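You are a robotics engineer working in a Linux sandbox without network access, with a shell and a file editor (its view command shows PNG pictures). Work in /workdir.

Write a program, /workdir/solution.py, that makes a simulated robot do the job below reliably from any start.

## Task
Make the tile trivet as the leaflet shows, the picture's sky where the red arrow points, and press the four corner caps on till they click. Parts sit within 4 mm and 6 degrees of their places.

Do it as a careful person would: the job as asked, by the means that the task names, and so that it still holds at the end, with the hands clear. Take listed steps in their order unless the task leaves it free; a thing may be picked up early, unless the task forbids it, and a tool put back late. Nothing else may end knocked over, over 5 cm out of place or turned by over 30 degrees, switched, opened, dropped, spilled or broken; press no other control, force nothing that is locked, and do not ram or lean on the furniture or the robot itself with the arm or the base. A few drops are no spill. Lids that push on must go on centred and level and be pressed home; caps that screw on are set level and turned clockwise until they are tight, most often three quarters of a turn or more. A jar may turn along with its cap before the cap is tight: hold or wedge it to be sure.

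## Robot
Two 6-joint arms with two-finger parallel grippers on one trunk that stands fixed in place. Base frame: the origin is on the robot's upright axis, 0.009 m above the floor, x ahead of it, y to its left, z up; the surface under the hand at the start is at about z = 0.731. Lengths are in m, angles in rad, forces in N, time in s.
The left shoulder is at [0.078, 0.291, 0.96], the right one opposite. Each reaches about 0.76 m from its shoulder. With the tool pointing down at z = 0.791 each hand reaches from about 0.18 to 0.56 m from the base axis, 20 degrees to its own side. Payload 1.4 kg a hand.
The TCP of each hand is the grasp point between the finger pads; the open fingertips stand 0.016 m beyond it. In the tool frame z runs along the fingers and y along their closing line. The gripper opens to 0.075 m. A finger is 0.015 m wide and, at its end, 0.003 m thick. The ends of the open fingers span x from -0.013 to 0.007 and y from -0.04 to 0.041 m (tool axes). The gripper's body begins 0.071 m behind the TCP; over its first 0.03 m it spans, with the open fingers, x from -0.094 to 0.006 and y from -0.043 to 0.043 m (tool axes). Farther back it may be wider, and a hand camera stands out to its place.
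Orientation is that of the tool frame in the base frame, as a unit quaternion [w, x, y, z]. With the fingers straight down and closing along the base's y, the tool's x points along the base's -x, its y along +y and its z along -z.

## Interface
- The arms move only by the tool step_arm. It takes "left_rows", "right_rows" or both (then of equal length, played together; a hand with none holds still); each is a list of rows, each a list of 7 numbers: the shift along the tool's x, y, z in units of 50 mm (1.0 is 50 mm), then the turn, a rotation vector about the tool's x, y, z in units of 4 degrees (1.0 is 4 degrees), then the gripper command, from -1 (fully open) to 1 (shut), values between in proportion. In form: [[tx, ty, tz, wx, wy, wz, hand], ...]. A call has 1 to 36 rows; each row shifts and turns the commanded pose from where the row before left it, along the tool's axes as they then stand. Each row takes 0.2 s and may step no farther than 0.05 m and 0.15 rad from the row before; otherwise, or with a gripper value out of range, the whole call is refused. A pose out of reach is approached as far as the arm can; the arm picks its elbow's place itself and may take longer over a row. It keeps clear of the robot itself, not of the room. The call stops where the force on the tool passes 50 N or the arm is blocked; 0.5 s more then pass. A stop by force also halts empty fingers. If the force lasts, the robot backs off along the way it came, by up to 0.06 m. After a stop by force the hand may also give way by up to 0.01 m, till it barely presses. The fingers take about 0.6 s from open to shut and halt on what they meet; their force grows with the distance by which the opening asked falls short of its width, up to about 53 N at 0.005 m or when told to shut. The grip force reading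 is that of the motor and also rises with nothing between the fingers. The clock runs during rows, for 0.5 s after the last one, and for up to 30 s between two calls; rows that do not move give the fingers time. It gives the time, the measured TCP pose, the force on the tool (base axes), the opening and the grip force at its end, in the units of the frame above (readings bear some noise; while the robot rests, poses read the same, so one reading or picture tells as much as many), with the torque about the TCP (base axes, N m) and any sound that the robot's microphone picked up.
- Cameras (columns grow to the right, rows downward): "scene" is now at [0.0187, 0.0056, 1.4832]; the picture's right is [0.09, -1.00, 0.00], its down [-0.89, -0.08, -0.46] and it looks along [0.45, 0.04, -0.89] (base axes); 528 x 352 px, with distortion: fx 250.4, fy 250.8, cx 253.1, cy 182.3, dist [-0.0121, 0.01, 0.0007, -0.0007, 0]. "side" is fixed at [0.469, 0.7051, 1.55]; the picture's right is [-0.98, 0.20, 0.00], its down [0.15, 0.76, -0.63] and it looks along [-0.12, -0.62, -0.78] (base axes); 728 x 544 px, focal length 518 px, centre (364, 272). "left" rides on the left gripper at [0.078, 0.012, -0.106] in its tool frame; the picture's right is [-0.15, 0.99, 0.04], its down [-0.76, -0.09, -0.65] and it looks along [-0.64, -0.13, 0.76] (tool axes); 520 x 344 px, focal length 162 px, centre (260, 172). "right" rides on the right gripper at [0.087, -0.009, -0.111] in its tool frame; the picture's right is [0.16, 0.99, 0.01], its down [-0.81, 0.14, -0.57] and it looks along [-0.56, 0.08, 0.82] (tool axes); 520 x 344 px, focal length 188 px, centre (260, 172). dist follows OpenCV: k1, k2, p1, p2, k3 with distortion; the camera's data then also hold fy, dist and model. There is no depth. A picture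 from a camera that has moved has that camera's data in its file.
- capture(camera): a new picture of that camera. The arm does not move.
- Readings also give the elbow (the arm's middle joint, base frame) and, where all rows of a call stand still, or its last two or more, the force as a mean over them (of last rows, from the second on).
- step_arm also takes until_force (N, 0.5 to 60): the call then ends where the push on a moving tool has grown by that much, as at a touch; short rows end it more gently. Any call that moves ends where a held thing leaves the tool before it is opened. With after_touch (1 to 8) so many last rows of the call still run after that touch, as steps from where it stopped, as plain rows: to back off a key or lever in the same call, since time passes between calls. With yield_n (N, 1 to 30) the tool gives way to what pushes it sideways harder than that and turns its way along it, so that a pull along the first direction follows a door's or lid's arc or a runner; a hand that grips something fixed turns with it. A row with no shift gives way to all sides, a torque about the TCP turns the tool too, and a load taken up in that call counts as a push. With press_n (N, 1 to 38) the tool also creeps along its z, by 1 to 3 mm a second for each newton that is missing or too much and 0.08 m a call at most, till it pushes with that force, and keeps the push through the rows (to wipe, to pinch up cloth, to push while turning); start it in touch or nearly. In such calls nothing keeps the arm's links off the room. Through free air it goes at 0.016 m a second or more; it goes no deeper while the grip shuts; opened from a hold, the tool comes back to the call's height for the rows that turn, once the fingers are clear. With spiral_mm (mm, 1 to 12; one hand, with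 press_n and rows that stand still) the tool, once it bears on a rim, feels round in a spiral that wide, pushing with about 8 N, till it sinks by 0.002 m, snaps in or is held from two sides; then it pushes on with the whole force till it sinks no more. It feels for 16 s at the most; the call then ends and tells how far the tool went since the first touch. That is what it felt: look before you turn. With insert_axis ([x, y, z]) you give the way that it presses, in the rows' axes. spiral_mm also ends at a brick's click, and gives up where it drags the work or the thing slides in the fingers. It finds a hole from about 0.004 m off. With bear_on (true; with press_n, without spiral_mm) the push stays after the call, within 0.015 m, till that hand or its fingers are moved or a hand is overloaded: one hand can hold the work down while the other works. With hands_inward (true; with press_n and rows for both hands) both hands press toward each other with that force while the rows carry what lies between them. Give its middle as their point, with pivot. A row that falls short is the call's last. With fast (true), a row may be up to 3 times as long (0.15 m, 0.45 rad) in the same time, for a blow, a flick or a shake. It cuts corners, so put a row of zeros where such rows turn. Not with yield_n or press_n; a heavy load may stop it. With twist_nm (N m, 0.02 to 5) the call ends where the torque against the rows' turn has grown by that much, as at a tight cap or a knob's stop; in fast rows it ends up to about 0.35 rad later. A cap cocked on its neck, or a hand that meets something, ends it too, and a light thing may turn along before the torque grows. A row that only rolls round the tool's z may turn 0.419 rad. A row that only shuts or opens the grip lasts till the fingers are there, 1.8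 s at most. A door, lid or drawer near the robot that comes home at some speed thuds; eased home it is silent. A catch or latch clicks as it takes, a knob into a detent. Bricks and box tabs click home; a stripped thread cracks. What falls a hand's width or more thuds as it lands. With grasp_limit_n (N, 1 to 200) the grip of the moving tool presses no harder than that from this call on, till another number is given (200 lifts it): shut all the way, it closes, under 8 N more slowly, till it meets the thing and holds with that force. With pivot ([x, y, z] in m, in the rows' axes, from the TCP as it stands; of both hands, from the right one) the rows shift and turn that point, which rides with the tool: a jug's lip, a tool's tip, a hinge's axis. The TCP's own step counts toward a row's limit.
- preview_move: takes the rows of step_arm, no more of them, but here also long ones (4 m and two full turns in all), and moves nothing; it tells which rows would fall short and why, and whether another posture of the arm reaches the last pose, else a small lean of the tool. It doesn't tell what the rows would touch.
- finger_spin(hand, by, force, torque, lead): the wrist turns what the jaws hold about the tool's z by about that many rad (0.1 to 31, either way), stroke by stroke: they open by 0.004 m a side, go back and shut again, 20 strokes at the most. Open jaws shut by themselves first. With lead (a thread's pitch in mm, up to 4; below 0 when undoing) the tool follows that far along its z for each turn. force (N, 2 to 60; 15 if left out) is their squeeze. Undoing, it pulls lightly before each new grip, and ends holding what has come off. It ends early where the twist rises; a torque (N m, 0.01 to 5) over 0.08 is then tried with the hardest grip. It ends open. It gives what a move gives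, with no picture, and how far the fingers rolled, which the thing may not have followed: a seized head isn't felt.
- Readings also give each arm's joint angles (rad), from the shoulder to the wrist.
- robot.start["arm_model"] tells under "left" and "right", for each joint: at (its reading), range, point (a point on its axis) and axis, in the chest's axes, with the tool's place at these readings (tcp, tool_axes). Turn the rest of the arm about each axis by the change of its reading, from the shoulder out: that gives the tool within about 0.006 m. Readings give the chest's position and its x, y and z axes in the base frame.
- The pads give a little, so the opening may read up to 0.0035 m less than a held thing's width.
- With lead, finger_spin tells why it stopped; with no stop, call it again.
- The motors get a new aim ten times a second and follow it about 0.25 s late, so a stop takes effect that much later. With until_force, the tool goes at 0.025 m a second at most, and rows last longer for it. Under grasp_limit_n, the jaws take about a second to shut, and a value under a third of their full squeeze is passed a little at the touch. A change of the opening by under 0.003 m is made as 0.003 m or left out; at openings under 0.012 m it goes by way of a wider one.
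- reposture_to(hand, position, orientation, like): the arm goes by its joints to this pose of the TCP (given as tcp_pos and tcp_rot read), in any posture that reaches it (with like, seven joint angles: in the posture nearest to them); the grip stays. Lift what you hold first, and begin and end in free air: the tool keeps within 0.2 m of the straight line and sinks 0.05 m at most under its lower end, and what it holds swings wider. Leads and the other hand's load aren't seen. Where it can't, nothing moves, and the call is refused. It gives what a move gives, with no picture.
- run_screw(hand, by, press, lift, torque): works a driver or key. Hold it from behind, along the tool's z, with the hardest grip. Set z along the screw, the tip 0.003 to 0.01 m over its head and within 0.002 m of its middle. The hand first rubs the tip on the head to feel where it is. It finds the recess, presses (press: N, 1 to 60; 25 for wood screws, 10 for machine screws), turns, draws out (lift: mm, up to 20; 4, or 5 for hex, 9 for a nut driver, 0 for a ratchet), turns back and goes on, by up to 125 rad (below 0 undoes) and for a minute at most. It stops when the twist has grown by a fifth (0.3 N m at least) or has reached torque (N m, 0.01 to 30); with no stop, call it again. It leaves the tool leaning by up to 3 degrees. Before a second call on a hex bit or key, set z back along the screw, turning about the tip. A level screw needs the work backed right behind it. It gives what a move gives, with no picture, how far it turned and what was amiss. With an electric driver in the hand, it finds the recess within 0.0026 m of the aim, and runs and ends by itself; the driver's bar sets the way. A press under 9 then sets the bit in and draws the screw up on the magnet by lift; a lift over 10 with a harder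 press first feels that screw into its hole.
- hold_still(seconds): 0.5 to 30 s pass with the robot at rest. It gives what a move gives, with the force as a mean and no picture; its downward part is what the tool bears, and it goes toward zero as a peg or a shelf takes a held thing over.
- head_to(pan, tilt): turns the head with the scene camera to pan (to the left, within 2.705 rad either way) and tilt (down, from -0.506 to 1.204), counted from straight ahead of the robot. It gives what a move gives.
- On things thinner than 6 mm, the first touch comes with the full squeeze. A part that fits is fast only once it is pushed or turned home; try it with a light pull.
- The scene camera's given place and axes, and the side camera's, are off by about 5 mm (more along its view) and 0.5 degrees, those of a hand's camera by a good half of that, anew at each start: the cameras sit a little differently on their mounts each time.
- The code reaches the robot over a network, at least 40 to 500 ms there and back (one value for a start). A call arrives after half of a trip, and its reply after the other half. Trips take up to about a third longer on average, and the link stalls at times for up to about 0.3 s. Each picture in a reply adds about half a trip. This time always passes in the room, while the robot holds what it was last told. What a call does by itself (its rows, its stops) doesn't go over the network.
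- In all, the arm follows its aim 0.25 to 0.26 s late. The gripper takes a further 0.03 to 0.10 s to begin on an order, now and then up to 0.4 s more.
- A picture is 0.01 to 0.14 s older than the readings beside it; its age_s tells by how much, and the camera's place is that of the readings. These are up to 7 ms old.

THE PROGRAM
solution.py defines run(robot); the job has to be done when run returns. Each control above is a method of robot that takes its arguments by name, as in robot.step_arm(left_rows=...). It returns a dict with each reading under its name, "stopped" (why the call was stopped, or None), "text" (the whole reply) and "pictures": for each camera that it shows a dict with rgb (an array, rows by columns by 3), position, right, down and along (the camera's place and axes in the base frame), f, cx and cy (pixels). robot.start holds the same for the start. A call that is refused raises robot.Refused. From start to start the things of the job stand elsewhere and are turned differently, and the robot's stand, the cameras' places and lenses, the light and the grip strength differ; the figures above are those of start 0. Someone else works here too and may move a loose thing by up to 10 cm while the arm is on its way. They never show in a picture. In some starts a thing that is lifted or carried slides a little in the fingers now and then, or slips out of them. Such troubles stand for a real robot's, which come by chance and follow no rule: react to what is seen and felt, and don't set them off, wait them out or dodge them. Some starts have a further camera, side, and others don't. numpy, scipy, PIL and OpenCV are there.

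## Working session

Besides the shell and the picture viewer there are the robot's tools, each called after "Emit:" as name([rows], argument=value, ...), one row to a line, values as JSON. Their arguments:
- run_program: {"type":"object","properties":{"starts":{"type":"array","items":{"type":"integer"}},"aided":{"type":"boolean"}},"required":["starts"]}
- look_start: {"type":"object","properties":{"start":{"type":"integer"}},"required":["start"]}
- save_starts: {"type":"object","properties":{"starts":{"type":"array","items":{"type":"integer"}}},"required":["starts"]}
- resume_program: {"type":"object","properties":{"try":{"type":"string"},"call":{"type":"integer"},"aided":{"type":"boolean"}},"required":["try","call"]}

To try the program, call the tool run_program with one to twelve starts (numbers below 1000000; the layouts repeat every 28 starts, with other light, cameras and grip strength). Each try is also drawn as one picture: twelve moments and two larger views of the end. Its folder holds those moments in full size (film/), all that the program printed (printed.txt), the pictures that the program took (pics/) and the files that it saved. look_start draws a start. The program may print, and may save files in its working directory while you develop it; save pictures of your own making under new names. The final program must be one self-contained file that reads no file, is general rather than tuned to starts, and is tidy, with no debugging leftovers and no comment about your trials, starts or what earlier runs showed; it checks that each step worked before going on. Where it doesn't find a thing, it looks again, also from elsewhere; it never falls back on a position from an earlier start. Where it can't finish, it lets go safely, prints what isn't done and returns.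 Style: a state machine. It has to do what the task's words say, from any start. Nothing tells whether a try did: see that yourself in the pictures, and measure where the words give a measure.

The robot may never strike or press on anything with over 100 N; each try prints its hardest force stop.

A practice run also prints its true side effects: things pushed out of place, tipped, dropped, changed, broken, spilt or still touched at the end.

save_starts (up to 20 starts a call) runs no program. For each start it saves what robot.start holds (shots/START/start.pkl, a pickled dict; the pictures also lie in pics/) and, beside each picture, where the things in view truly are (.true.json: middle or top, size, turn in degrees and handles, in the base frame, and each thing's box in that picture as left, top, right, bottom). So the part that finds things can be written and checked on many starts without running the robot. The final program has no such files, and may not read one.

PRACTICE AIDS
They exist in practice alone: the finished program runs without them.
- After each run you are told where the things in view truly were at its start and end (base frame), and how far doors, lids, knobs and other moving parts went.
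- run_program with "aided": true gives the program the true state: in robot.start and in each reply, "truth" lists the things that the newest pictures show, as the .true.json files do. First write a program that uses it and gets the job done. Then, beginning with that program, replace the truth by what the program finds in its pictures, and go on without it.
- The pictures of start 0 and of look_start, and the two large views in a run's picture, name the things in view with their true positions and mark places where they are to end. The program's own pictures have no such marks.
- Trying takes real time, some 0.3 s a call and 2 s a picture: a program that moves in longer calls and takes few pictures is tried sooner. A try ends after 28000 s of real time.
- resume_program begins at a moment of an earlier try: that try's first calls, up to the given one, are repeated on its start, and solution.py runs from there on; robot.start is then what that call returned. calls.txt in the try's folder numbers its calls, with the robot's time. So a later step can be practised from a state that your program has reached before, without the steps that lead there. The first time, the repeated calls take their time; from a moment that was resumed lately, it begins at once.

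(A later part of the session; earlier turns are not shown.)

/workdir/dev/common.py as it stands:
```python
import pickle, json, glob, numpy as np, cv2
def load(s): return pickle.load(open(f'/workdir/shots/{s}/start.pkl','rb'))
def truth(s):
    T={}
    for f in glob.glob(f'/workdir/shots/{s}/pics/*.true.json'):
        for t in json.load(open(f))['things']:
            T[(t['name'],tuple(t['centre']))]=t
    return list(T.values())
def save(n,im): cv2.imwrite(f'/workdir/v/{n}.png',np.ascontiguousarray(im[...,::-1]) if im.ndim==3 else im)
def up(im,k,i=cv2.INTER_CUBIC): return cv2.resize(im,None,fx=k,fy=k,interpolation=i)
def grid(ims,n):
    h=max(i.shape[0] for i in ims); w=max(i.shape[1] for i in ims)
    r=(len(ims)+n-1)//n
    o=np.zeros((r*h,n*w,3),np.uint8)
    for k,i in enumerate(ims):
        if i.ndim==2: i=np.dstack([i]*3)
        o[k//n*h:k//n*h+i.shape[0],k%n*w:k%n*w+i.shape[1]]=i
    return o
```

Emit:
run_program(starts=[1004,1076,1057,1008,1021,1078,1037,1067,1069,1075,1054,1030])

```text
start 1004: the program ran to its end; ended at 2969 s after 1817 calls; force stops 0; side effects: none; picture: runs/037_start1004/film.png
truly, at the start (base frame, m): trivet board middle [0.482, 0.033, 0.754], turned -91.0 degrees; short rail middle [0.347, 0.265, 0.744], turned -74.0 degrees; long rail middle [0.29, -0.052, 0.744], turned -83.0 degrees; short rail middle [0.378, -0.245, 0.744], turned -107.0 degrees; long rail middle [0.325, 0.045, 0.744], turned -87.0 degrees; sun tile middle [0.553, 0.285, 0.742], turned 62.0 degrees; cloud tile middle [0.512, 0.349, 0.742], turned 98.0 degrees; balloon tile middle [0.503, -0.126, 0.742], turned 85.0 degrees; birds tile middle [0.616, 0.338, 0.742], turned -9.0 degrees; peak tile middle [0.645, -0.231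, 0.742], turned -129.0 degrees; ridge tile middle [0.634, -0.145, 0.742], turned 76.0 degrees; basket tile middle [0.408, 0.427, 0.742], turned -116.0 degrees; house tile middle [0.272, 0.306, 0.742], turned -164.0 degrees; swan tile middle [0.502, -0.284, 0.742], turned -40.0 degrees; boat tile middle [0.448, 0.339, 0.742], turned 22.0 degrees; fir tile middle [0.532, -0.209, 0.742], turned 24.0 degrees
truly, at the end (base frame, m): trivet board middle [0.427, 0.076, 0.754], turned -89.0 degrees; short rail middle [0.425, 0.176, 0.757], turned 1.0 degrees; long rail middle [0.505, 0.077, 0.757], turned -89.0 degrees; short rail middle [0.43, -0.024, 0.757], turned -179.0 degrees; long rail middle [0.35, 0.074, 0.757], turned -88.0 degrees; sun tile middle [0.472, 0.145, 0.755], turned -89.0 degrees; cloud tile middle [0.473, 0.101, 0.755], turned -89.0 degrees; balloon tile middle [0.474, 0.056, 0.755], turned -89.0 degrees; birds tile middle [0.475, 0.009, 0.755], turned -89.0 degrees; peak tile middle [0.427, 0.144, 0.755], turned -89.0 degrees; ridge tile middle [0.428, 0.1, 0.755], turned -89.0 degrees; basket tile middle [0.429, 0.055, 0.755], turned -89.0 degrees; house tile middle [0.43, 0.008, 0.755], turned -89.0 degrees; swan tile middle [0.382, 0.143, 0.755], turned -89.0 degrees; boat tile middle [0.384, 0.099, 0.755], turned -89.0 degrees; fir tile middle [0.384, 0.054, 0.755], turned -89.0 degrees
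Setback: the tile 1 of row 1 is not where it was seen
Setback: stopped in row 7 (left hand): the held thing left the tool; the commanded pose is now the measured one
Setback: stopped in row 36 (right hand): the held thing left the tool; the commanded pose is now the measured one
Setback: the cap is not where it was seen
Setback: the cap does not click
Setback: the hand does not get over the cap

start 1076: the program ran to its end; ended at 2849 s after 1783 calls; force stops 0; side effects: tv long0 on the floor; picture: runs/037_start1076/film.png
truly, at the start (base frame, m): trivet board middle [0.509, -0.063, 0.761], turned 166.0 degrees; short rail middle [0.398, 0.225, 0.75], turned -82.0 degrees; long rail middle [0.266, -0.059, 0.75], turned -90.0 degrees; short rail middle [0.365, -0.415, 0.75], turned -77.0 degrees; long rail middle [0.357, -0.051, 0.75], turned -101.0 degrees; sun tile middle [0.487, -0.275, 0.748], turned 5.0 degrees; cloud tile middle [0.427, -0.378, 0.748], turned 134.0 degrees; balloon tile middle [0.681, 0.274, 0.748], turned 113.0 degrees; birds tile middle [0.549, 0.108, 0.748], turned 92.0 degrees; peak tile middle [0.324, -0.564, 0.748], turned 87.0 degrees; ridge tile middle [0.573, 0.215, 0.748], turned 13.0 degrees; basket tile middle [0.516, -0.414, 0.748], turned 53.0 degrees; house tile middle [0.495, 0.193, 0.748], turned -97.0 degrees; swan tile middle [0.556, -0.317, 0.748], turned -106.0 degrees; boat tile middle [0.653, 0.148, 0.748], turned -1.0 degrees; fir tile middle [0.279, -0.369, 0.748], turned -180.0 degrees
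truly, at the end (base frame, m): trivet board middle [0.419, -0.065, 0.761], turned -167.0 degrees; short rail middle [0.316, -0.088, 0.764], turned -77.0 degrees; long rail middle [-0.115, -0.349, 0.01], turned 19.0 degrees; short rail middle [0.523, -0.041, 0.764], turned -77.0 degrees; long rail middle [0.438, -0.144, 0.764], turned -167.0 degrees; sun tile middle [0.501, -0.096, 0.762], turned -167.0 degrees; cloud tile middle [0.455, -0.106, 0.762], turned -167.0 degrees; balloon tile middle [0.409, -0.117, 0.762], turned -167.0 degrees; birds tile middle [0.36, -0.128, 0.762], turned -167.0 degrees; peak tile middle [0.49, -0.05, 0.762], turned -167.0 degrees; ridge tile middle [0.445, -0.061, 0.762], turned -167.0 degrees; basket tile middle [0.399, -0.071, 0.762], turned -167.0 degrees; house tile middle [0.349, -0.082, 0.762], turned -167.0 degrees; swan tile middle [0.48, -0.004, 0.762], turned -167.0 degrees; boat tile middle [0.434, -0.015, 0.762], turned -167.0 degrees; fir tile middle [0.388, -0.025, 0.762], turned -167.0 degrees
Setback: stopped in row 12 (right hand): the held thing left the tool; the commanded pose is now the measured one
Setback: the long rail is not where it was seen
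Setback: the board is not where it was
Setback: the board is not where it was
Setback: the board is not where it was
Setback: the board is not where it was
Setback: the board is not where it was
Setback: the board is not where it was
Setback: the board is not where it was
Setback: the board is not where it was
Setback: the tile 3 of row 2 slipped out
Setback: the long rail is not where it was seen
Setback: the long rail is not where it was seen
Setback: the hand does not get over the long rail
Setback: the long rail is not where it was seen
Setback: the hand does not get over the long rail
Setback: the fingers missed the long rail
Setback: the fingers missed the long rail
Setback: the fingers missed the long rail
Setback: the long rail is not where it was seen
Setback: the fingers missed the long rail
Setback: the fingers missed the long rail
Setback: the fingers missed the long rail
Not done: long rail, cap, cap, cap, cap

start 1057: the program ran to its end; ended at 1737 s after 1120 calls; force stops 0; side effects: none; picture: runs/037_start1057/film.png
truly, at the start (base frame, m): trivet board middle [0.463, 0.075, 0.76], turned -91.0 degrees; short rail middle [0.378, 0.373, 0.749], turned -93.0 degrees; long rail middle [0.25, 0.076, 0.749], turned -92.0 degrees; short rail middle [0.343, -0.194, 0.749], turned -95.0 degrees; long rail middle [0.294, -0.009, 0.749], turned -94.0 degrees; sun tile middle [0.42, -0.132, 0.747], turned 84.0 degrees; cloud tile middle [0.306, 0.275, 0.747], turned 152.0 degrees; balloon tile middle [0.571, -0.242, 0.747], turned -99.0 degrees; birds tile middle [0.645, 0.305, 0.747], turned 24.0 degrees; peak tile middle [0.546, 0.353, 0.747], turned 96.0 degrees; ridge tile middle [0.588, -0.144, 0.747], turned -11.0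 degrees; basket tile middle [0.519, -0.339, 0.747], turned -25.0 degrees; house tile middle [0.462, 0.299, 0.747], turned 100.0 degrees; swan tile middle [0.474, -0.232, 0.747], turned 6.0 degrees; boat tile middle [0.438, 0.368, 0.747], turned 88.0 degrees; fir tile middle [0.502, 0.44, 0.747], turned -78.0 degrees
truly, at the end (base frame, m): trivet board middle [0.436, 0.089, 0.76], turned -105.0 degrees; short rail middle [0.465, 0.199, 0.764], turned 165.0 degrees; long rail middle [0.351, 0.111, 0.764], turned -105.0 degrees; short rail middle [0.408, -0.021, 0.764], turned -14.0 degrees; long rail middle [0.521, 0.066, 0.764], turned 75.0 degrees; sun tile middle [0.506, 0.151, 0.761], turned -105.0 degrees; cloud tile middle [0.494, 0.102, 0.761], turned -105.0 degrees; balloon tile middle [0.481, 0.053, 0.761], turned -104.0 degrees; birds tile middle [0.467, 0.001, 0.761], turned -105.0 degrees; peak tile middle [0.457, 0.164, 0.761], turned -105.0 degrees; ridge tile middle [0.445, 0.115, 0.761], turned -105.0 degrees; basket tile middle [0.432, 0.066, 0.761], turned -104.0 degrees; house tile middle [0.419, 0.014, 0.761], turned -105.0 degrees; swan tile middle [0.408, 0.176, 0.761], turned -105.0 degrees; boat tile middle [0.396, 0.127, 0.761], turned -105.0 degrees; fir tile middle [0.383, 0.079, 0.761], turned -104.0 degrees
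Setback: stopped in row 3 (right hand): the held thing left the tool; the commanded pose is now the measured one
Setback: the long rail is not where it was seen
Setback: stopped in row 8 (right hand): the held thing left the tool; the commanded pose is now the measured one

start 1008: the program ran to its end; ended at 1867 s after 1157 calls; force stops 0; side effects: none; picture: runs/037_start1008/film.png
truly, at the start (base frame, m): trivet board middle [0.423, 0.098, 0.748], turned -85.0 degrees; short rail middle [0.273, 0.358, 0.737], turned -58.0 degrees; long rail middle [0.242, 0.01, 0.737], turned -75.0 degrees; short rail middle [0.389, -0.183, 0.737], turned -66.0 degrees; long rail middle [0.276, 0.066, 0.737], turned -75.0 degrees; sun tile middle [0.574, -0.411, 0.736], turned 89.0 degrees; cloud tile middle [0.481, -0.082, 0.736], turned -70.0 degrees; balloon tile middle [0.331, -0.251, 0.736], turned -4.0 degrees; birds tile middle [0.44, 0.265, 0.736], turned 141.0 degrees; peak tile middle [0.487, -0.222, 0.736], turned -78.0 degrees; ridge tile middle [0.558, 0.35, 0.736], turned 174.0 degrees; basket tile middle [0.233, 0.252, 0.736], turned -57.0 degrees; house tile middle [0.542, -0.28, 0.736], turned 170.0 degrees; swan tile middle [0.495, 0.388, 0.736], turned -90.0 degrees; boat tile middle [0.605, -0.133, 0.736], turned 106.0 degrees; fir tile middle [0.375, 0.299, 0.736], turned 11.0 degrees
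truly, at the end (base frame, m): trivet board middle [0.423, 0.098, 0.748], turned -85.0 degrees; short rail middle [0.415, 0.198, 0.75], turned 5.0 degrees; long rail middle [0.346, 0.091, 0.75], turned -85.0 degrees; short rail middle [0.432, -0.001, 0.75], turned 5.0 degrees; long rail middle [0.501, 0.105, 0.75], turned -85.0 degrees; sun tile middle [0.463, 0.17, 0.748], turned -85.0 degrees; cloud tile middle [0.467, 0.126, 0.748], turned -85.0 degrees; balloon tile middle [0.471, 0.082, 0.748], turned -85.0 degrees; birds tile middle [0.475, 0.035, 0.748], turned -85.0 degrees; peak tile middle [0.419, 0.167, 0.748], turned -85.0 degrees; ridge tile middle [0.423, 0.122, 0.748], turned -85.0 degrees; basket tile middle [0.427, 0.078, 0.748], turned -85.0 degrees; house tile middle [0.431, 0.031, 0.748], turned -85.0 degrees; swan tile middle [0.375, 0.163, 0.748], turned -85.0 degrees; boat tile middle [0.379, 0.119, 0.748], turned -85.0 degrees; fir tile middle [0.383, 0.074, 0.748], turned -85.0 degrees

start 1021: the program ran to its end; ended at 2248 s after 1308 calls; force stops 0; side effects: none; picture: runs/037_start1021/film.png
truly, at the start (base frame, m): trivet board middle [0.517, -0.186, 0.765], turned -103.0 degrees; short rail middle [0.428, 0.1, 0.754], turned -89.0 degrees; long rail middle [0.336, -0.096, 0.754], turned -97.0 degrees; short rail middle [0.287, -0.446, 0.754], turned 54.0 degrees; long rail middle [0.384, -0.158, 0.754], turned -95.0 degrees; sun tile middle [0.655, 0.169, 0.752], turned 55.0 degrees; cloud tile middle [0.486, -0.613, 0.752], turned -130.0 degrees; balloon tile middle [0.407, -0.377, 0.752], turned 156.0 degrees; birds tile middle [0.65, 0.059, 0.752], turned 60.0 degrees; peak tile middle [0.558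, 0.024, 0.752], turned -58.0 degrees; ridge tile middle [0.762, 0.052, 0.752], turned -112.0 degrees; basket tile middle [0.539, -0.494, 0.752], turned 60.0 degrees; house tile middle [0.411, -0.502, 0.752], turned -143.0 degrees; swan tile middle [0.455, 0.238, 0.752], turned 67.0 degrees; boat tile middle [0.778, 0.164, 0.752], turned -68.0 degrees; fir tile middle [0.559, -0.398, 0.752], turned 22.0 degrees
truly, at the end (base frame, m): trivet board middle [0.47, -0.186, 0.765], turned -79.0 degrees; short rail middle [0.49, -0.289, 0.768], turned -169.0 degrees; long rail middle [0.55, -0.171, 0.768], turned 101.0 degrees; short rail middle [0.45, -0.082, 0.768], turned 11.0 degrees; long rail middle [0.39, -0.201, 0.768], turned 101.0 degrees; sun tile middle [0.504, -0.106, 0.766], turned -79.0 degrees; cloud tile middle [0.513, -0.152, 0.766], turned -79.0 degrees; balloon tile middle [0.521, -0.198, 0.766], turned -79.0 degrees; birds tile middle [0.531, -0.248, 0.766], turned -79.0 degrees; peak tile middle [0.458, -0.115, 0.766], turned -79.0 degrees; ridge tile middle [0.467, -0.161, 0.766], turned -79.0 degrees; basket tile middle [0.475, -0.207, 0.766], turned -79.0 degrees; house tile middle [0.485, -0.256, 0.766], turned -79.0 degrees; swan tile middle [0.412, -0.123, 0.766], turned -79.0 degrees; boat tile middle [0.421, -0.169, 0.766], turned -79.0 degrees; fir tile middle [0.429, -0.216, 0.766], turned -79.0 degrees

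start 1078: the program ran to its end; ended at 2056 s after 1507 calls; force stops 0; side effects: none; picture: runs/037_start1078/film.png
truly, at the start (base frame, m): trivet board middle [0.537, -0.007, 0.759], turned -77.0 degrees; short rail middle [0.393, 0.236, 0.748], turned -86.0 degrees; long rail middle [0.307, -0.034, 0.748], turned -100.0 degrees; short rail middle [0.394, -0.046, 0.748], turned 87.0 degrees; long rail middle [0.472, -0.271, 0.748], turned 86.0 degrees; sun tile middle [0.279, 0.223, 0.746], turned -5.0 degrees; cloud tile middle [0.533, -0.226, 0.746], turned 100.0 degrees; balloon tile middle [0.61, -0.162, 0.746], turned -102.0 degrees; birds tile middle [0.386, -0.344, 0.746], turned -21.0 degrees; peak tile middle [0.543, -0.475, 0.746], turned 35.0 degrees; ridge tile middle [0.571, -0.333, 0.746], turned -105.0 degrees; basket tile middle [0.663, 0.284, 0.746], turned 166.0 degrees; house tile middle [0.461, 0.313, 0.746], turned 115.0 degrees; swan tile middle [0.758, 0.354, 0.746], turned 159.0 degrees; boat tile middle [0.519, 0.358, 0.746], turned -71.0 degrees; fir tile middle [0.492, 0.218, 0.746], turned 33.0 degrees
truly, at the end (base frame, m): trivet board middle [0.43, 0.009, 0.759], turned -67.0 degrees; short rail middle [0.391, 0.102, 0.761], turned 23.0 degrees; long rail middle [0.503, 0.039, 0.761], turned -67.0 degrees; short rail middle [0.47, -0.084, 0.761], turned -157.0 degrees; long rail middle [0.358, -0.021, 0.761], turned -67.0 degrees; sun tile middle [0.446, 0.091, 0.76], turned -67.0 degrees; cloud tile middle [0.464, 0.049, 0.76], turned -67.0 degrees; balloon tile middle [0.481, 0.008, 0.76], turned -67.0 degrees; birds tile middle [0.5, -0.036, 0.76], turned -67.0 degrees; peak tile middle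 [0.405, 0.074, 0.76], turned -67.0 degrees; ridge tile middle [0.422, 0.032, 0.76], turned -67.0 degrees; basket tile middle [0.44, -0.01, 0.76], turned -67.0 degrees; house tile middle [0.459, -0.054, 0.76], turned -67.0 degrees; swan tile middle [0.363, 0.056, 0.76], turned -67.0 degrees; boat tile middle [0.38, 0.014, 0.76], turned -67.0 degrees; fir tile middle [0.398, -0.027, 0.76], turned -67.0 degrees
Setback: the hand does not get over the tile 3 of row 1
Setback: the long rail does not come to rest over its place
Setback: the long rail does not come to rest over its place
Setback: the long rail does not come to rest over its place

start 1037: the program ran to its end; ended at 1668 s after 1255 calls; force stops 0; side effects: none; picture: runs/037_start1037/film.png
truly, at the start (base frame, m): trivet board middle [0.496, 0.086, 0.751], turned -78.0 degrees; short rail middle [0.269, 0.34, 0.74], turned -67.0 degrees; long rail middle [0.282, 0.027, 0.74], turned -74.0 degrees; short rail middle [0.33, -0.24, 0.74], turned -85.0 degrees; long rail middle [0.334, 0.066, 0.74], turned -78.0 degrees; sun tile middle [0.636, 0.458, 0.738], turned -35.0 degrees; cloud tile middle [0.6, -0.375, 0.738], turned 142.0 degrees; balloon tile middle [0.498, 0.404, 0.738], turned 80.0 degrees; birds tile middle [0.675, -0.302, 0.738], turned 26.0 degrees; peak tile middle [0.479, -0.169, 0.738], turned -162.0 degrees; ridge tile middle [0.667, -0.156, 0.738], turned 101.0 degrees; basket tile middle [0.546, 0.513, 0.738], turned 122.0 degrees; house tile middle [0.408, 0.248, 0.738], turned -17.0 degrees; swan tile middle [0.586, -0.156, 0.738], turned 44.0 degrees; boat tile middle [0.348, 0.424, 0.738], turned -1.0 degrees; fir tile middle [0.564, 0.364,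 0.738], turned 13.0 degrees
truly, at the end (base frame, m): trivet board middle [0.432, 0.028, 0.751], turned -62.0 degrees; short rail middle [0.381, 0.124, 0.754], turned 28.0 degrees; long rail middle [0.358, -0.012, 0.754], turned -62.0 degrees; short rail middle [0.484, -0.069, 0.754], turned 28.0 degrees; long rail middle [0.508, 0.067, 0.754], turned -62.0 degrees; sun tile middle [0.442, 0.118, 0.752], turned -62.0 degrees; cloud tile middle [0.465, 0.075, 0.752], turned -62.0 degrees; balloon tile middle [0.488, 0.031, 0.752], turned -62.0 degrees; birds tile middle [0.512, -0.015, 0.752], turned -62.0 degrees; peak tile middle [0.399, 0.095, 0.752], turned -62.0 degrees; ridge tile middle [0.422, 0.052, 0.752], turned -62.0 degrees; basket tile middle [0.445, 0.009, 0.752], turned -62.0 degrees; house tile middle [0.469, -0.037, 0.752], turned -62.0 degrees; swan tile middle [0.356, 0.072, 0.752], turned -62.0 degrees; boat tile middle [0.379, 0.029, 0.752], turned -62.0 degrees; fir tile middle [0.401, -0.015, 0.752], turned -62.0 degrees
Setback: the board is not where it was
Setback: the rail does not go all the way down

start 1067: the program ran to its end; ended at 2171 s after 1574 calls; force stops 0; side effects: none; picture: runs/037_start1067/film.png
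truly, at the start (base frame, m): trivet board middle [0.524, 0.058, 0.748], turned -51.0 degrees; short rail middle [0.361, -0.172, 0.738], turned 125.0 degrees; long rail middle [0.281, 0.202, 0.738], turned 123.0 degrees; short rail middle [0.617, -0.265, 0.738], turned -45.0 degrees; long rail middle [0.357, -0.074, 0.738], turned -52.0 degrees; sun tile middle [0.226, 0.138, 0.736], turned -135.0 degrees; cloud tile middle [0.546, -0.354, 0.736], turned 158.0 degrees; balloon tile middle [0.738, -0.308, 0.736], turned 141.0 degrees; birds tile middle [0.628, -0.407, 0.736], turned -78.0 degrees; peak tile middle [0.369, 0.208, 0.736], turned -154.0 degrees; ridge tile middle [0.651, -0.217, 0.736], turned 91.0 degrees; basket tile middle [0.326, 0.372, 0.736], turned -104.0 degrees; house tile middle [0.405, 0.416, 0.736], turned -3.0 degrees; swan tile middle [0.488, 0.343, 0.736], turned 74.0 degrees; boat tile middle [0.775, -0.205, 0.736], turned -67.0 degrees; fir tile middle [0.315, 0.295, 0.736], turned -115.0 degrees
truly, at the end (base frame, m): trivet board middle [0.45, 0.127, 0.748], turned -69.0 degrees; short rail middle [0.413, 0.223, 0.751], turned -159.0 degrees; long rail middle [0.376, 0.098, 0.751], turned 112.0 degrees; short rail middle [0.488, 0.032, 0.751], turned 21.0 degrees; long rail middle [0.524, 0.157, 0.751], turned -69.0 degrees; sun tile middle [0.468, 0.21, 0.749], turned -69.0 degrees; cloud tile middle [0.485, 0.167, 0.749], turned -69.0 degrees; balloon tile middle [0.502, 0.125, 0.749], turned -69.0 degrees; birds tile middle [0.52, 0.079, 0.749], turned -69.0 degrees; peak tile middle [0.426, 0.193, 0.749], turned -69.0 degrees; ridge tile middle [0.443, 0.151, 0.749], turned -69.0 degrees; basket tile middle [0.459, 0.108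, 0.749], turned -69.0 degrees; house tile middle [0.477, 0.063, 0.749], turned -69.0 degrees; swan tile middle [0.383, 0.176, 0.749], turned -69.0 degrees; boat tile middle [0.4, 0.134, 0.749], turned -69.0 degrees; fir tile middle [0.417, 0.091, 0.749], turned -69.0 degrees
Setback: something lies under the tile 1 of row 2
Setback: the hand does not get over the short rail
Setback: the fingers missed the tile 4 of row 1
Setback: the hand does not get over the tile 4 of row 1
Setback: something lies under the tile 1 of row 2
Setback: something lies under the tile 1 of row 2
Setback: the tile 2 of row 3 is not where it was seen
Setback: stopped in row 6 (right hand): the held thing left the tool; the commanded pose is now the measured one
Setback: stopped in row 9 (right hand): the held thing left the tool; the commanded pose is now the measured one

start 1069: the program ran to its end; ended at 2197 s after 1326 calls; force stops 0; side effects: none; picture: runs/037_start1069/film.png
truly, at the start (base frame, m): trivet board middle [0.494, -0.057, 0.757], turned 100.0 degrees; short rail middle [0.381, 0.179, 0.745], turned -92.0 degrees; long rail middle [0.237, -0.131, 0.745], turned -81.0 degrees; short rail middle [0.52, -0.551, 0.745], turned 32.0 degrees; long rail middle [0.308, -0.154, 0.745], turned -74.0 degrees; sun tile middle [0.243, 0.265, 0.743], turned 37.0 degrees; cloud tile middle [0.525, -0.423, 0.743], turned -107.0 degrees; balloon tile middle [0.509, -0.331, 0.743], turned 121.0 degrees; birds tile middle [0.629, 0.4, 0.743], turned -162.0 degrees; peak tile middle [0.433, 0.353, 0.743], turned -72.0 degrees; ridge tile middle [0.488, -0.257, 0.743], turned 7.0 degrees; basket tile middle [0.524, 0.319, 0.743], turned 114.0 degrees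; house tile middle [0.4, -0.397, 0.743], turned -57.0 degrees; swan tile middle [0.629, -0.386, 0.743], turned -147.0 degrees; boat tile middle [0.572, 0.239, 0.743], turned -139.0 degrees; fir tile middle [0.592, -0.301, 0.743], turned -90.0 degrees
truly, at the end (base frame, m): trivet board middle [0.424, -0.131, 0.757], turned 119.0 degrees; short rail middle [0.366, -0.03, 0.76], turned -151.0 degrees; long rail middle [0.502, -0.087, 0.76], turned 120.0 degrees; short rail middle [0.481, -0.232, 0.76], turned 29.0 degrees; long rail middle [0.345, -0.175, 0.76], turned 119.0 degrees; sun tile middle [0.416, -0.227, 0.758], turned 119.0 degrees; cloud tile middle [0.391, -0.182, 0.758], turned 119.0 degrees; balloon tile middle [0.365, -0.137, 0.758], turned 119.0 degrees; birds tile middle [0.338, -0.088, 0.758], turned 119.0 degrees; peak tile middle [0.461, -0.201, 0.758], turned 119.0 degrees; ridge tile middle [0.436, -0.156, 0.758], turned 119.0 degrees; basket tile middle [0.41, -0.111, 0.758], turned 119.0 degrees; house tile middle [0.383, -0.063, 0.758], turned 119.0 degrees; swan tile middle [0.506, -0.176, 0.758], turned 119.0 degrees; boat tile middle [0.481, -0.131, 0.758], turned 119.0 degrees; fir tile middle [0.455, -0.086, 0.758], turned 119.0 degrees
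Setback: the rail does not go all the way down

start 1075: the program ran to its end; ended at 1823 s after 1355 calls; force stops 1, the hardest at 50 N; side effects: none; picture: runs/037_start1075/film.png
truly, at the start (base frame, m): trivet board middle [0.492, -0.068, 0.75], turned -105.0 degrees; short rail middle [0.494, 0.149, 0.739], turned 164.0 degrees; long rail middle [0.285, -0.073, 0.739], turned -95.0 degrees; short rail middle [0.359, -0.03, 0.739], turned 73.0 degrees; long rail middle [0.347, -0.324, 0.739], turned 87.0 degrees; sun tile middle [0.694, 0.298, 0.737], turned -79.0 degrees; cloud tile middle [0.378, 0.237, 0.737], turned -113.0 degrees; balloon tile middle [0.503, 0.245, 0.737], turned -146.0 degrees; birds tile middle [0.631, 0.214, 0.737], turned 159.0 degrees; peak tile middle [0.615, -0.269, 0.737], turned -106.0 degrees; ridge tile middle [0.249, -0.367, 0.737], turned -122.0 degrees; basket tile middle [0.644, 0.069, 0.737], turned -90.0 degrees; house tile middle [0.495, -0.413, 0.737], turned -23.0 degrees; swan tile middle [0.747, 0.221, 0.737], turned -96.0 degrees; boat tile middle [0.279, -0.494, 0.737], turned -171.0 degrees; fir tile middle [0.504, -0.558, 0.737], turned -177.0 degrees
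truly, at the end (base frame, m): trivet board middle [0.418, -0.111, 0.75], turned -81.0 degrees; short rail middle [0.435, -0.22, 0.753], turned 9.0 degrees; long rail middle [0.333, -0.124, 0.753], turned 99.0 degrees; short rail middle [0.401, -0.002, 0.753], turned 9.0 degrees; long rail middle [0.502, -0.098, 0.753], turned 99.0 degrees; sun tile middle [0.457, -0.029, 0.751], turned -81.0 degrees; cloud tile middle [0.464, -0.077, 0.751], turned -81.0 degrees; balloon tile middle [0.472, -0.126, 0.751], turned -81.0 degrees; birds tile middle [0.479, -0.177, 0.751], turned -81.0 degrees; peak tile middle [0.408, -0.036, 0.751], turned -81.0 degrees; ridge tile middle [0.416, -0.085, 0.751], turned -81.0 degrees; basket tile middle [0.423, -0.133, 0.751], turned -81.0 degrees; house tile middle [0.431, -0.185, 0.751], turned -81.0 degrees; swan tile middle [0.36, -0.043, 0.751], turned -81.0 degrees; boat tile middle [0.367, -0.092, 0.751], turned -81.0 degrees; fir tile middle [0.374, -0.141, 0.751], turned -81.0 degrees
Setback: stopped in row 1 (right hand): the force on the tool passed its limit at 50 N (the readings are from after the stop); the commanded pose is now the measured one
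Setback: something lies under the long rail
Setback: something lies under the long rail
Setback: the tile 1 of row 1 is not where it was seen

start 1054: the program ran to its end; ended at 2051 s after 1253 calls; force stops 0; side effects: none; picture: runs/037_start1054/film.png
truly, at the start (base frame, m): trivet board middle [0.508, 0.046, 0.751], turned -86.0 degrees; short rail middle [0.38, 0.313, 0.739], turned -77.0 degrees; long rail middle [0.268, 0.025, 0.739], turned -87.0 degrees; short rail middle [0.449, -0.246, 0.739], turned -72.0 degrees; long rail middle [0.32, 0.057, 0.739], turned -90.0 degrees; sun tile middle [0.501, -0.142, 0.737], turned -138.0 degrees; cloud tile middle [0.628, -0.231, 0.737], turned -178.0 degrees; balloon tile middle [0.52, -0.216, 0.737], turned 101.0 degrees; birds tile middle [0.623, -0.306, 0.737], turned 169.0 degrees; peak tile middle [0.486, -0.404, 0.737], turned -103.0 degrees; ridge tile middle [0.677, 0.421, 0.737], turned 82.0 degrees; basket tile middle [0.332, 0.486, 0.737], turned 168.0 degrees; house tile middle [0.578, 0.237, 0.737], turned 159.0 degrees; swan tile middle [0.573, 0.352, 0.737], turned -140.0 degrees; boat tile middle [0.452, 0.282, 0.737], turned 10.0 degrees; fir tile middle [0.622, -0.135, 0.737], turned -171.0 degrees
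truly, at the end (base frame, m): trivet board middle [0.435, 0.081, 0.751], turned -108.0 degrees; short rail middle [0.471, 0.192, 0.754], turned -18.0 degrees; long rail middle [0.35, 0.11, 0.754], turned -108.0 degrees; short rail middle [0.399, -0.029, 0.754], turned -18.0 degrees; long rail middle [0.52, 0.053, 0.754], turned -108.0 degrees; sun tile middle [0.51, 0.139, 0.752], turned -108.0 degrees; cloud tile middle [0.494, 0.09, 0.752], turned -108.0 degrees; balloon tile middle [0.478, 0.041, 0.752], turned -108.0 degrees; birds tile middle [0.461, -0.01, 0.752], turned -108.0 degrees; peak tile middle [0.461, 0.156, 0.752], turned -108.0 degrees; ridge tile middle [0.445, 0.106, 0.752], turned -108.0 degrees; basket tile middle [0.429, 0.057, 0.752], turned -108.0 degrees; house tile middle [0.412, 0.006, 0.752], turned -108.0 degrees; swan tile middle [0.412, 0.172, 0.752], turned -108.0 degrees; boat tile middle [0.396, 0.123, 0.752], turned -108.0 degrees; fir tile middle [0.379, 0.074, 0.752], turned -108.0 degrees
Setback: stopped in row 6 (left hand): the held thing left the tool; the commanded pose is now the measured one
Setback: stopped in row 5 (left hand): the held thing left the tool; the commanded pose is now the measured one

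start 1030: the program ran to its end; ended at 1439 s after 1075 calls; force stops 0; side effects: none; picture: runs/037_start1030/film.png
truly, at the start (base frame, m): trivet board middle [0.469, 0.119, 0.752], turned -83.0 degrees; short rail middle [0.617, 0.228, 0.741], turned 79.0 degrees; long rail middle [0.356, -0.198, 0.741], turned 89.0 degrees; short rail middle [0.271, 0.163, 0.741], turned 92.0 degrees; long rail middle [0.336, 0.092, 0.741], turned -81.0 degrees; sun tile middle [0.284, 0.325, 0.739], turned 37.0 degrees; cloud tile middle [0.535, 0.428, 0.739], turned -164.0 degrees; balloon tile middle [0.402, 0.393, 0.739], turned 81.0 degrees; birds tile middle [0.579, -0.283, 0.739], turned -48.0 degrees; peak tile middle [0.302, 0.407, 0.739], turned -96.0 degrees; ridge tile middle [0.451, -0.067, 0.739], turned -80.0 degrees; basket tile middle [0.59, -0.07, 0.739], turned 36.0 degrees; house tile middle [0.428, -0.198, 0.739], turned 99.0 degrees; swan tile middle [0.262, -0.069, 0.739], turned 85.0 degrees; boat tile middle [0.385, -0.351, 0.739], turned 18.0 degrees; fir tile middle [0.444, 0.31, 0.739], turned -47.0 degrees
truly, at the end (base frame, m): trivet board middle [0.459, 0.146, 0.752], turned -88.0 degrees; short rail middle [0.464, 0.04, 0.755], turned 2.0 degrees; long rail middle [0.377, 0.143, 0.755], turned 93.0 degrees; short rail middle [0.454, 0.253, 0.755], turned -178.0 degrees; long rail middle [0.542, 0.15, 0.755], turned -88.0 degrees; sun tile middle [0.505, 0.221, 0.753], turned -88.0 degrees; cloud tile middle [0.507, 0.174, 0.753], turned -88.0 degrees; balloon tile middle [0.509, 0.126, 0.753], turned -87.0 degrees; birds tile middle [0.511, 0.076, 0.753], turned -88.0 degrees; peak tile middle [0.458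, 0.219, 0.753], turned -88.0 degrees; ridge tile middle [0.46, 0.172, 0.753], turned -88.0 degrees; basket tile middle [0.462, 0.124, 0.753], turned -87.0 degrees; house tile middle [0.464, 0.074, 0.753], turned -88.0 degrees; swan tile middle [0.41, 0.217, 0.753], turned -88.0 degrees; boat tile middle [0.412, 0.17, 0.753], turned -88.0 degrees; fir tile middle [0.414, 0.122, 0.753], turned -87.0 degrees
Setback: the tile 1 of row 1 is not where it was seen
```

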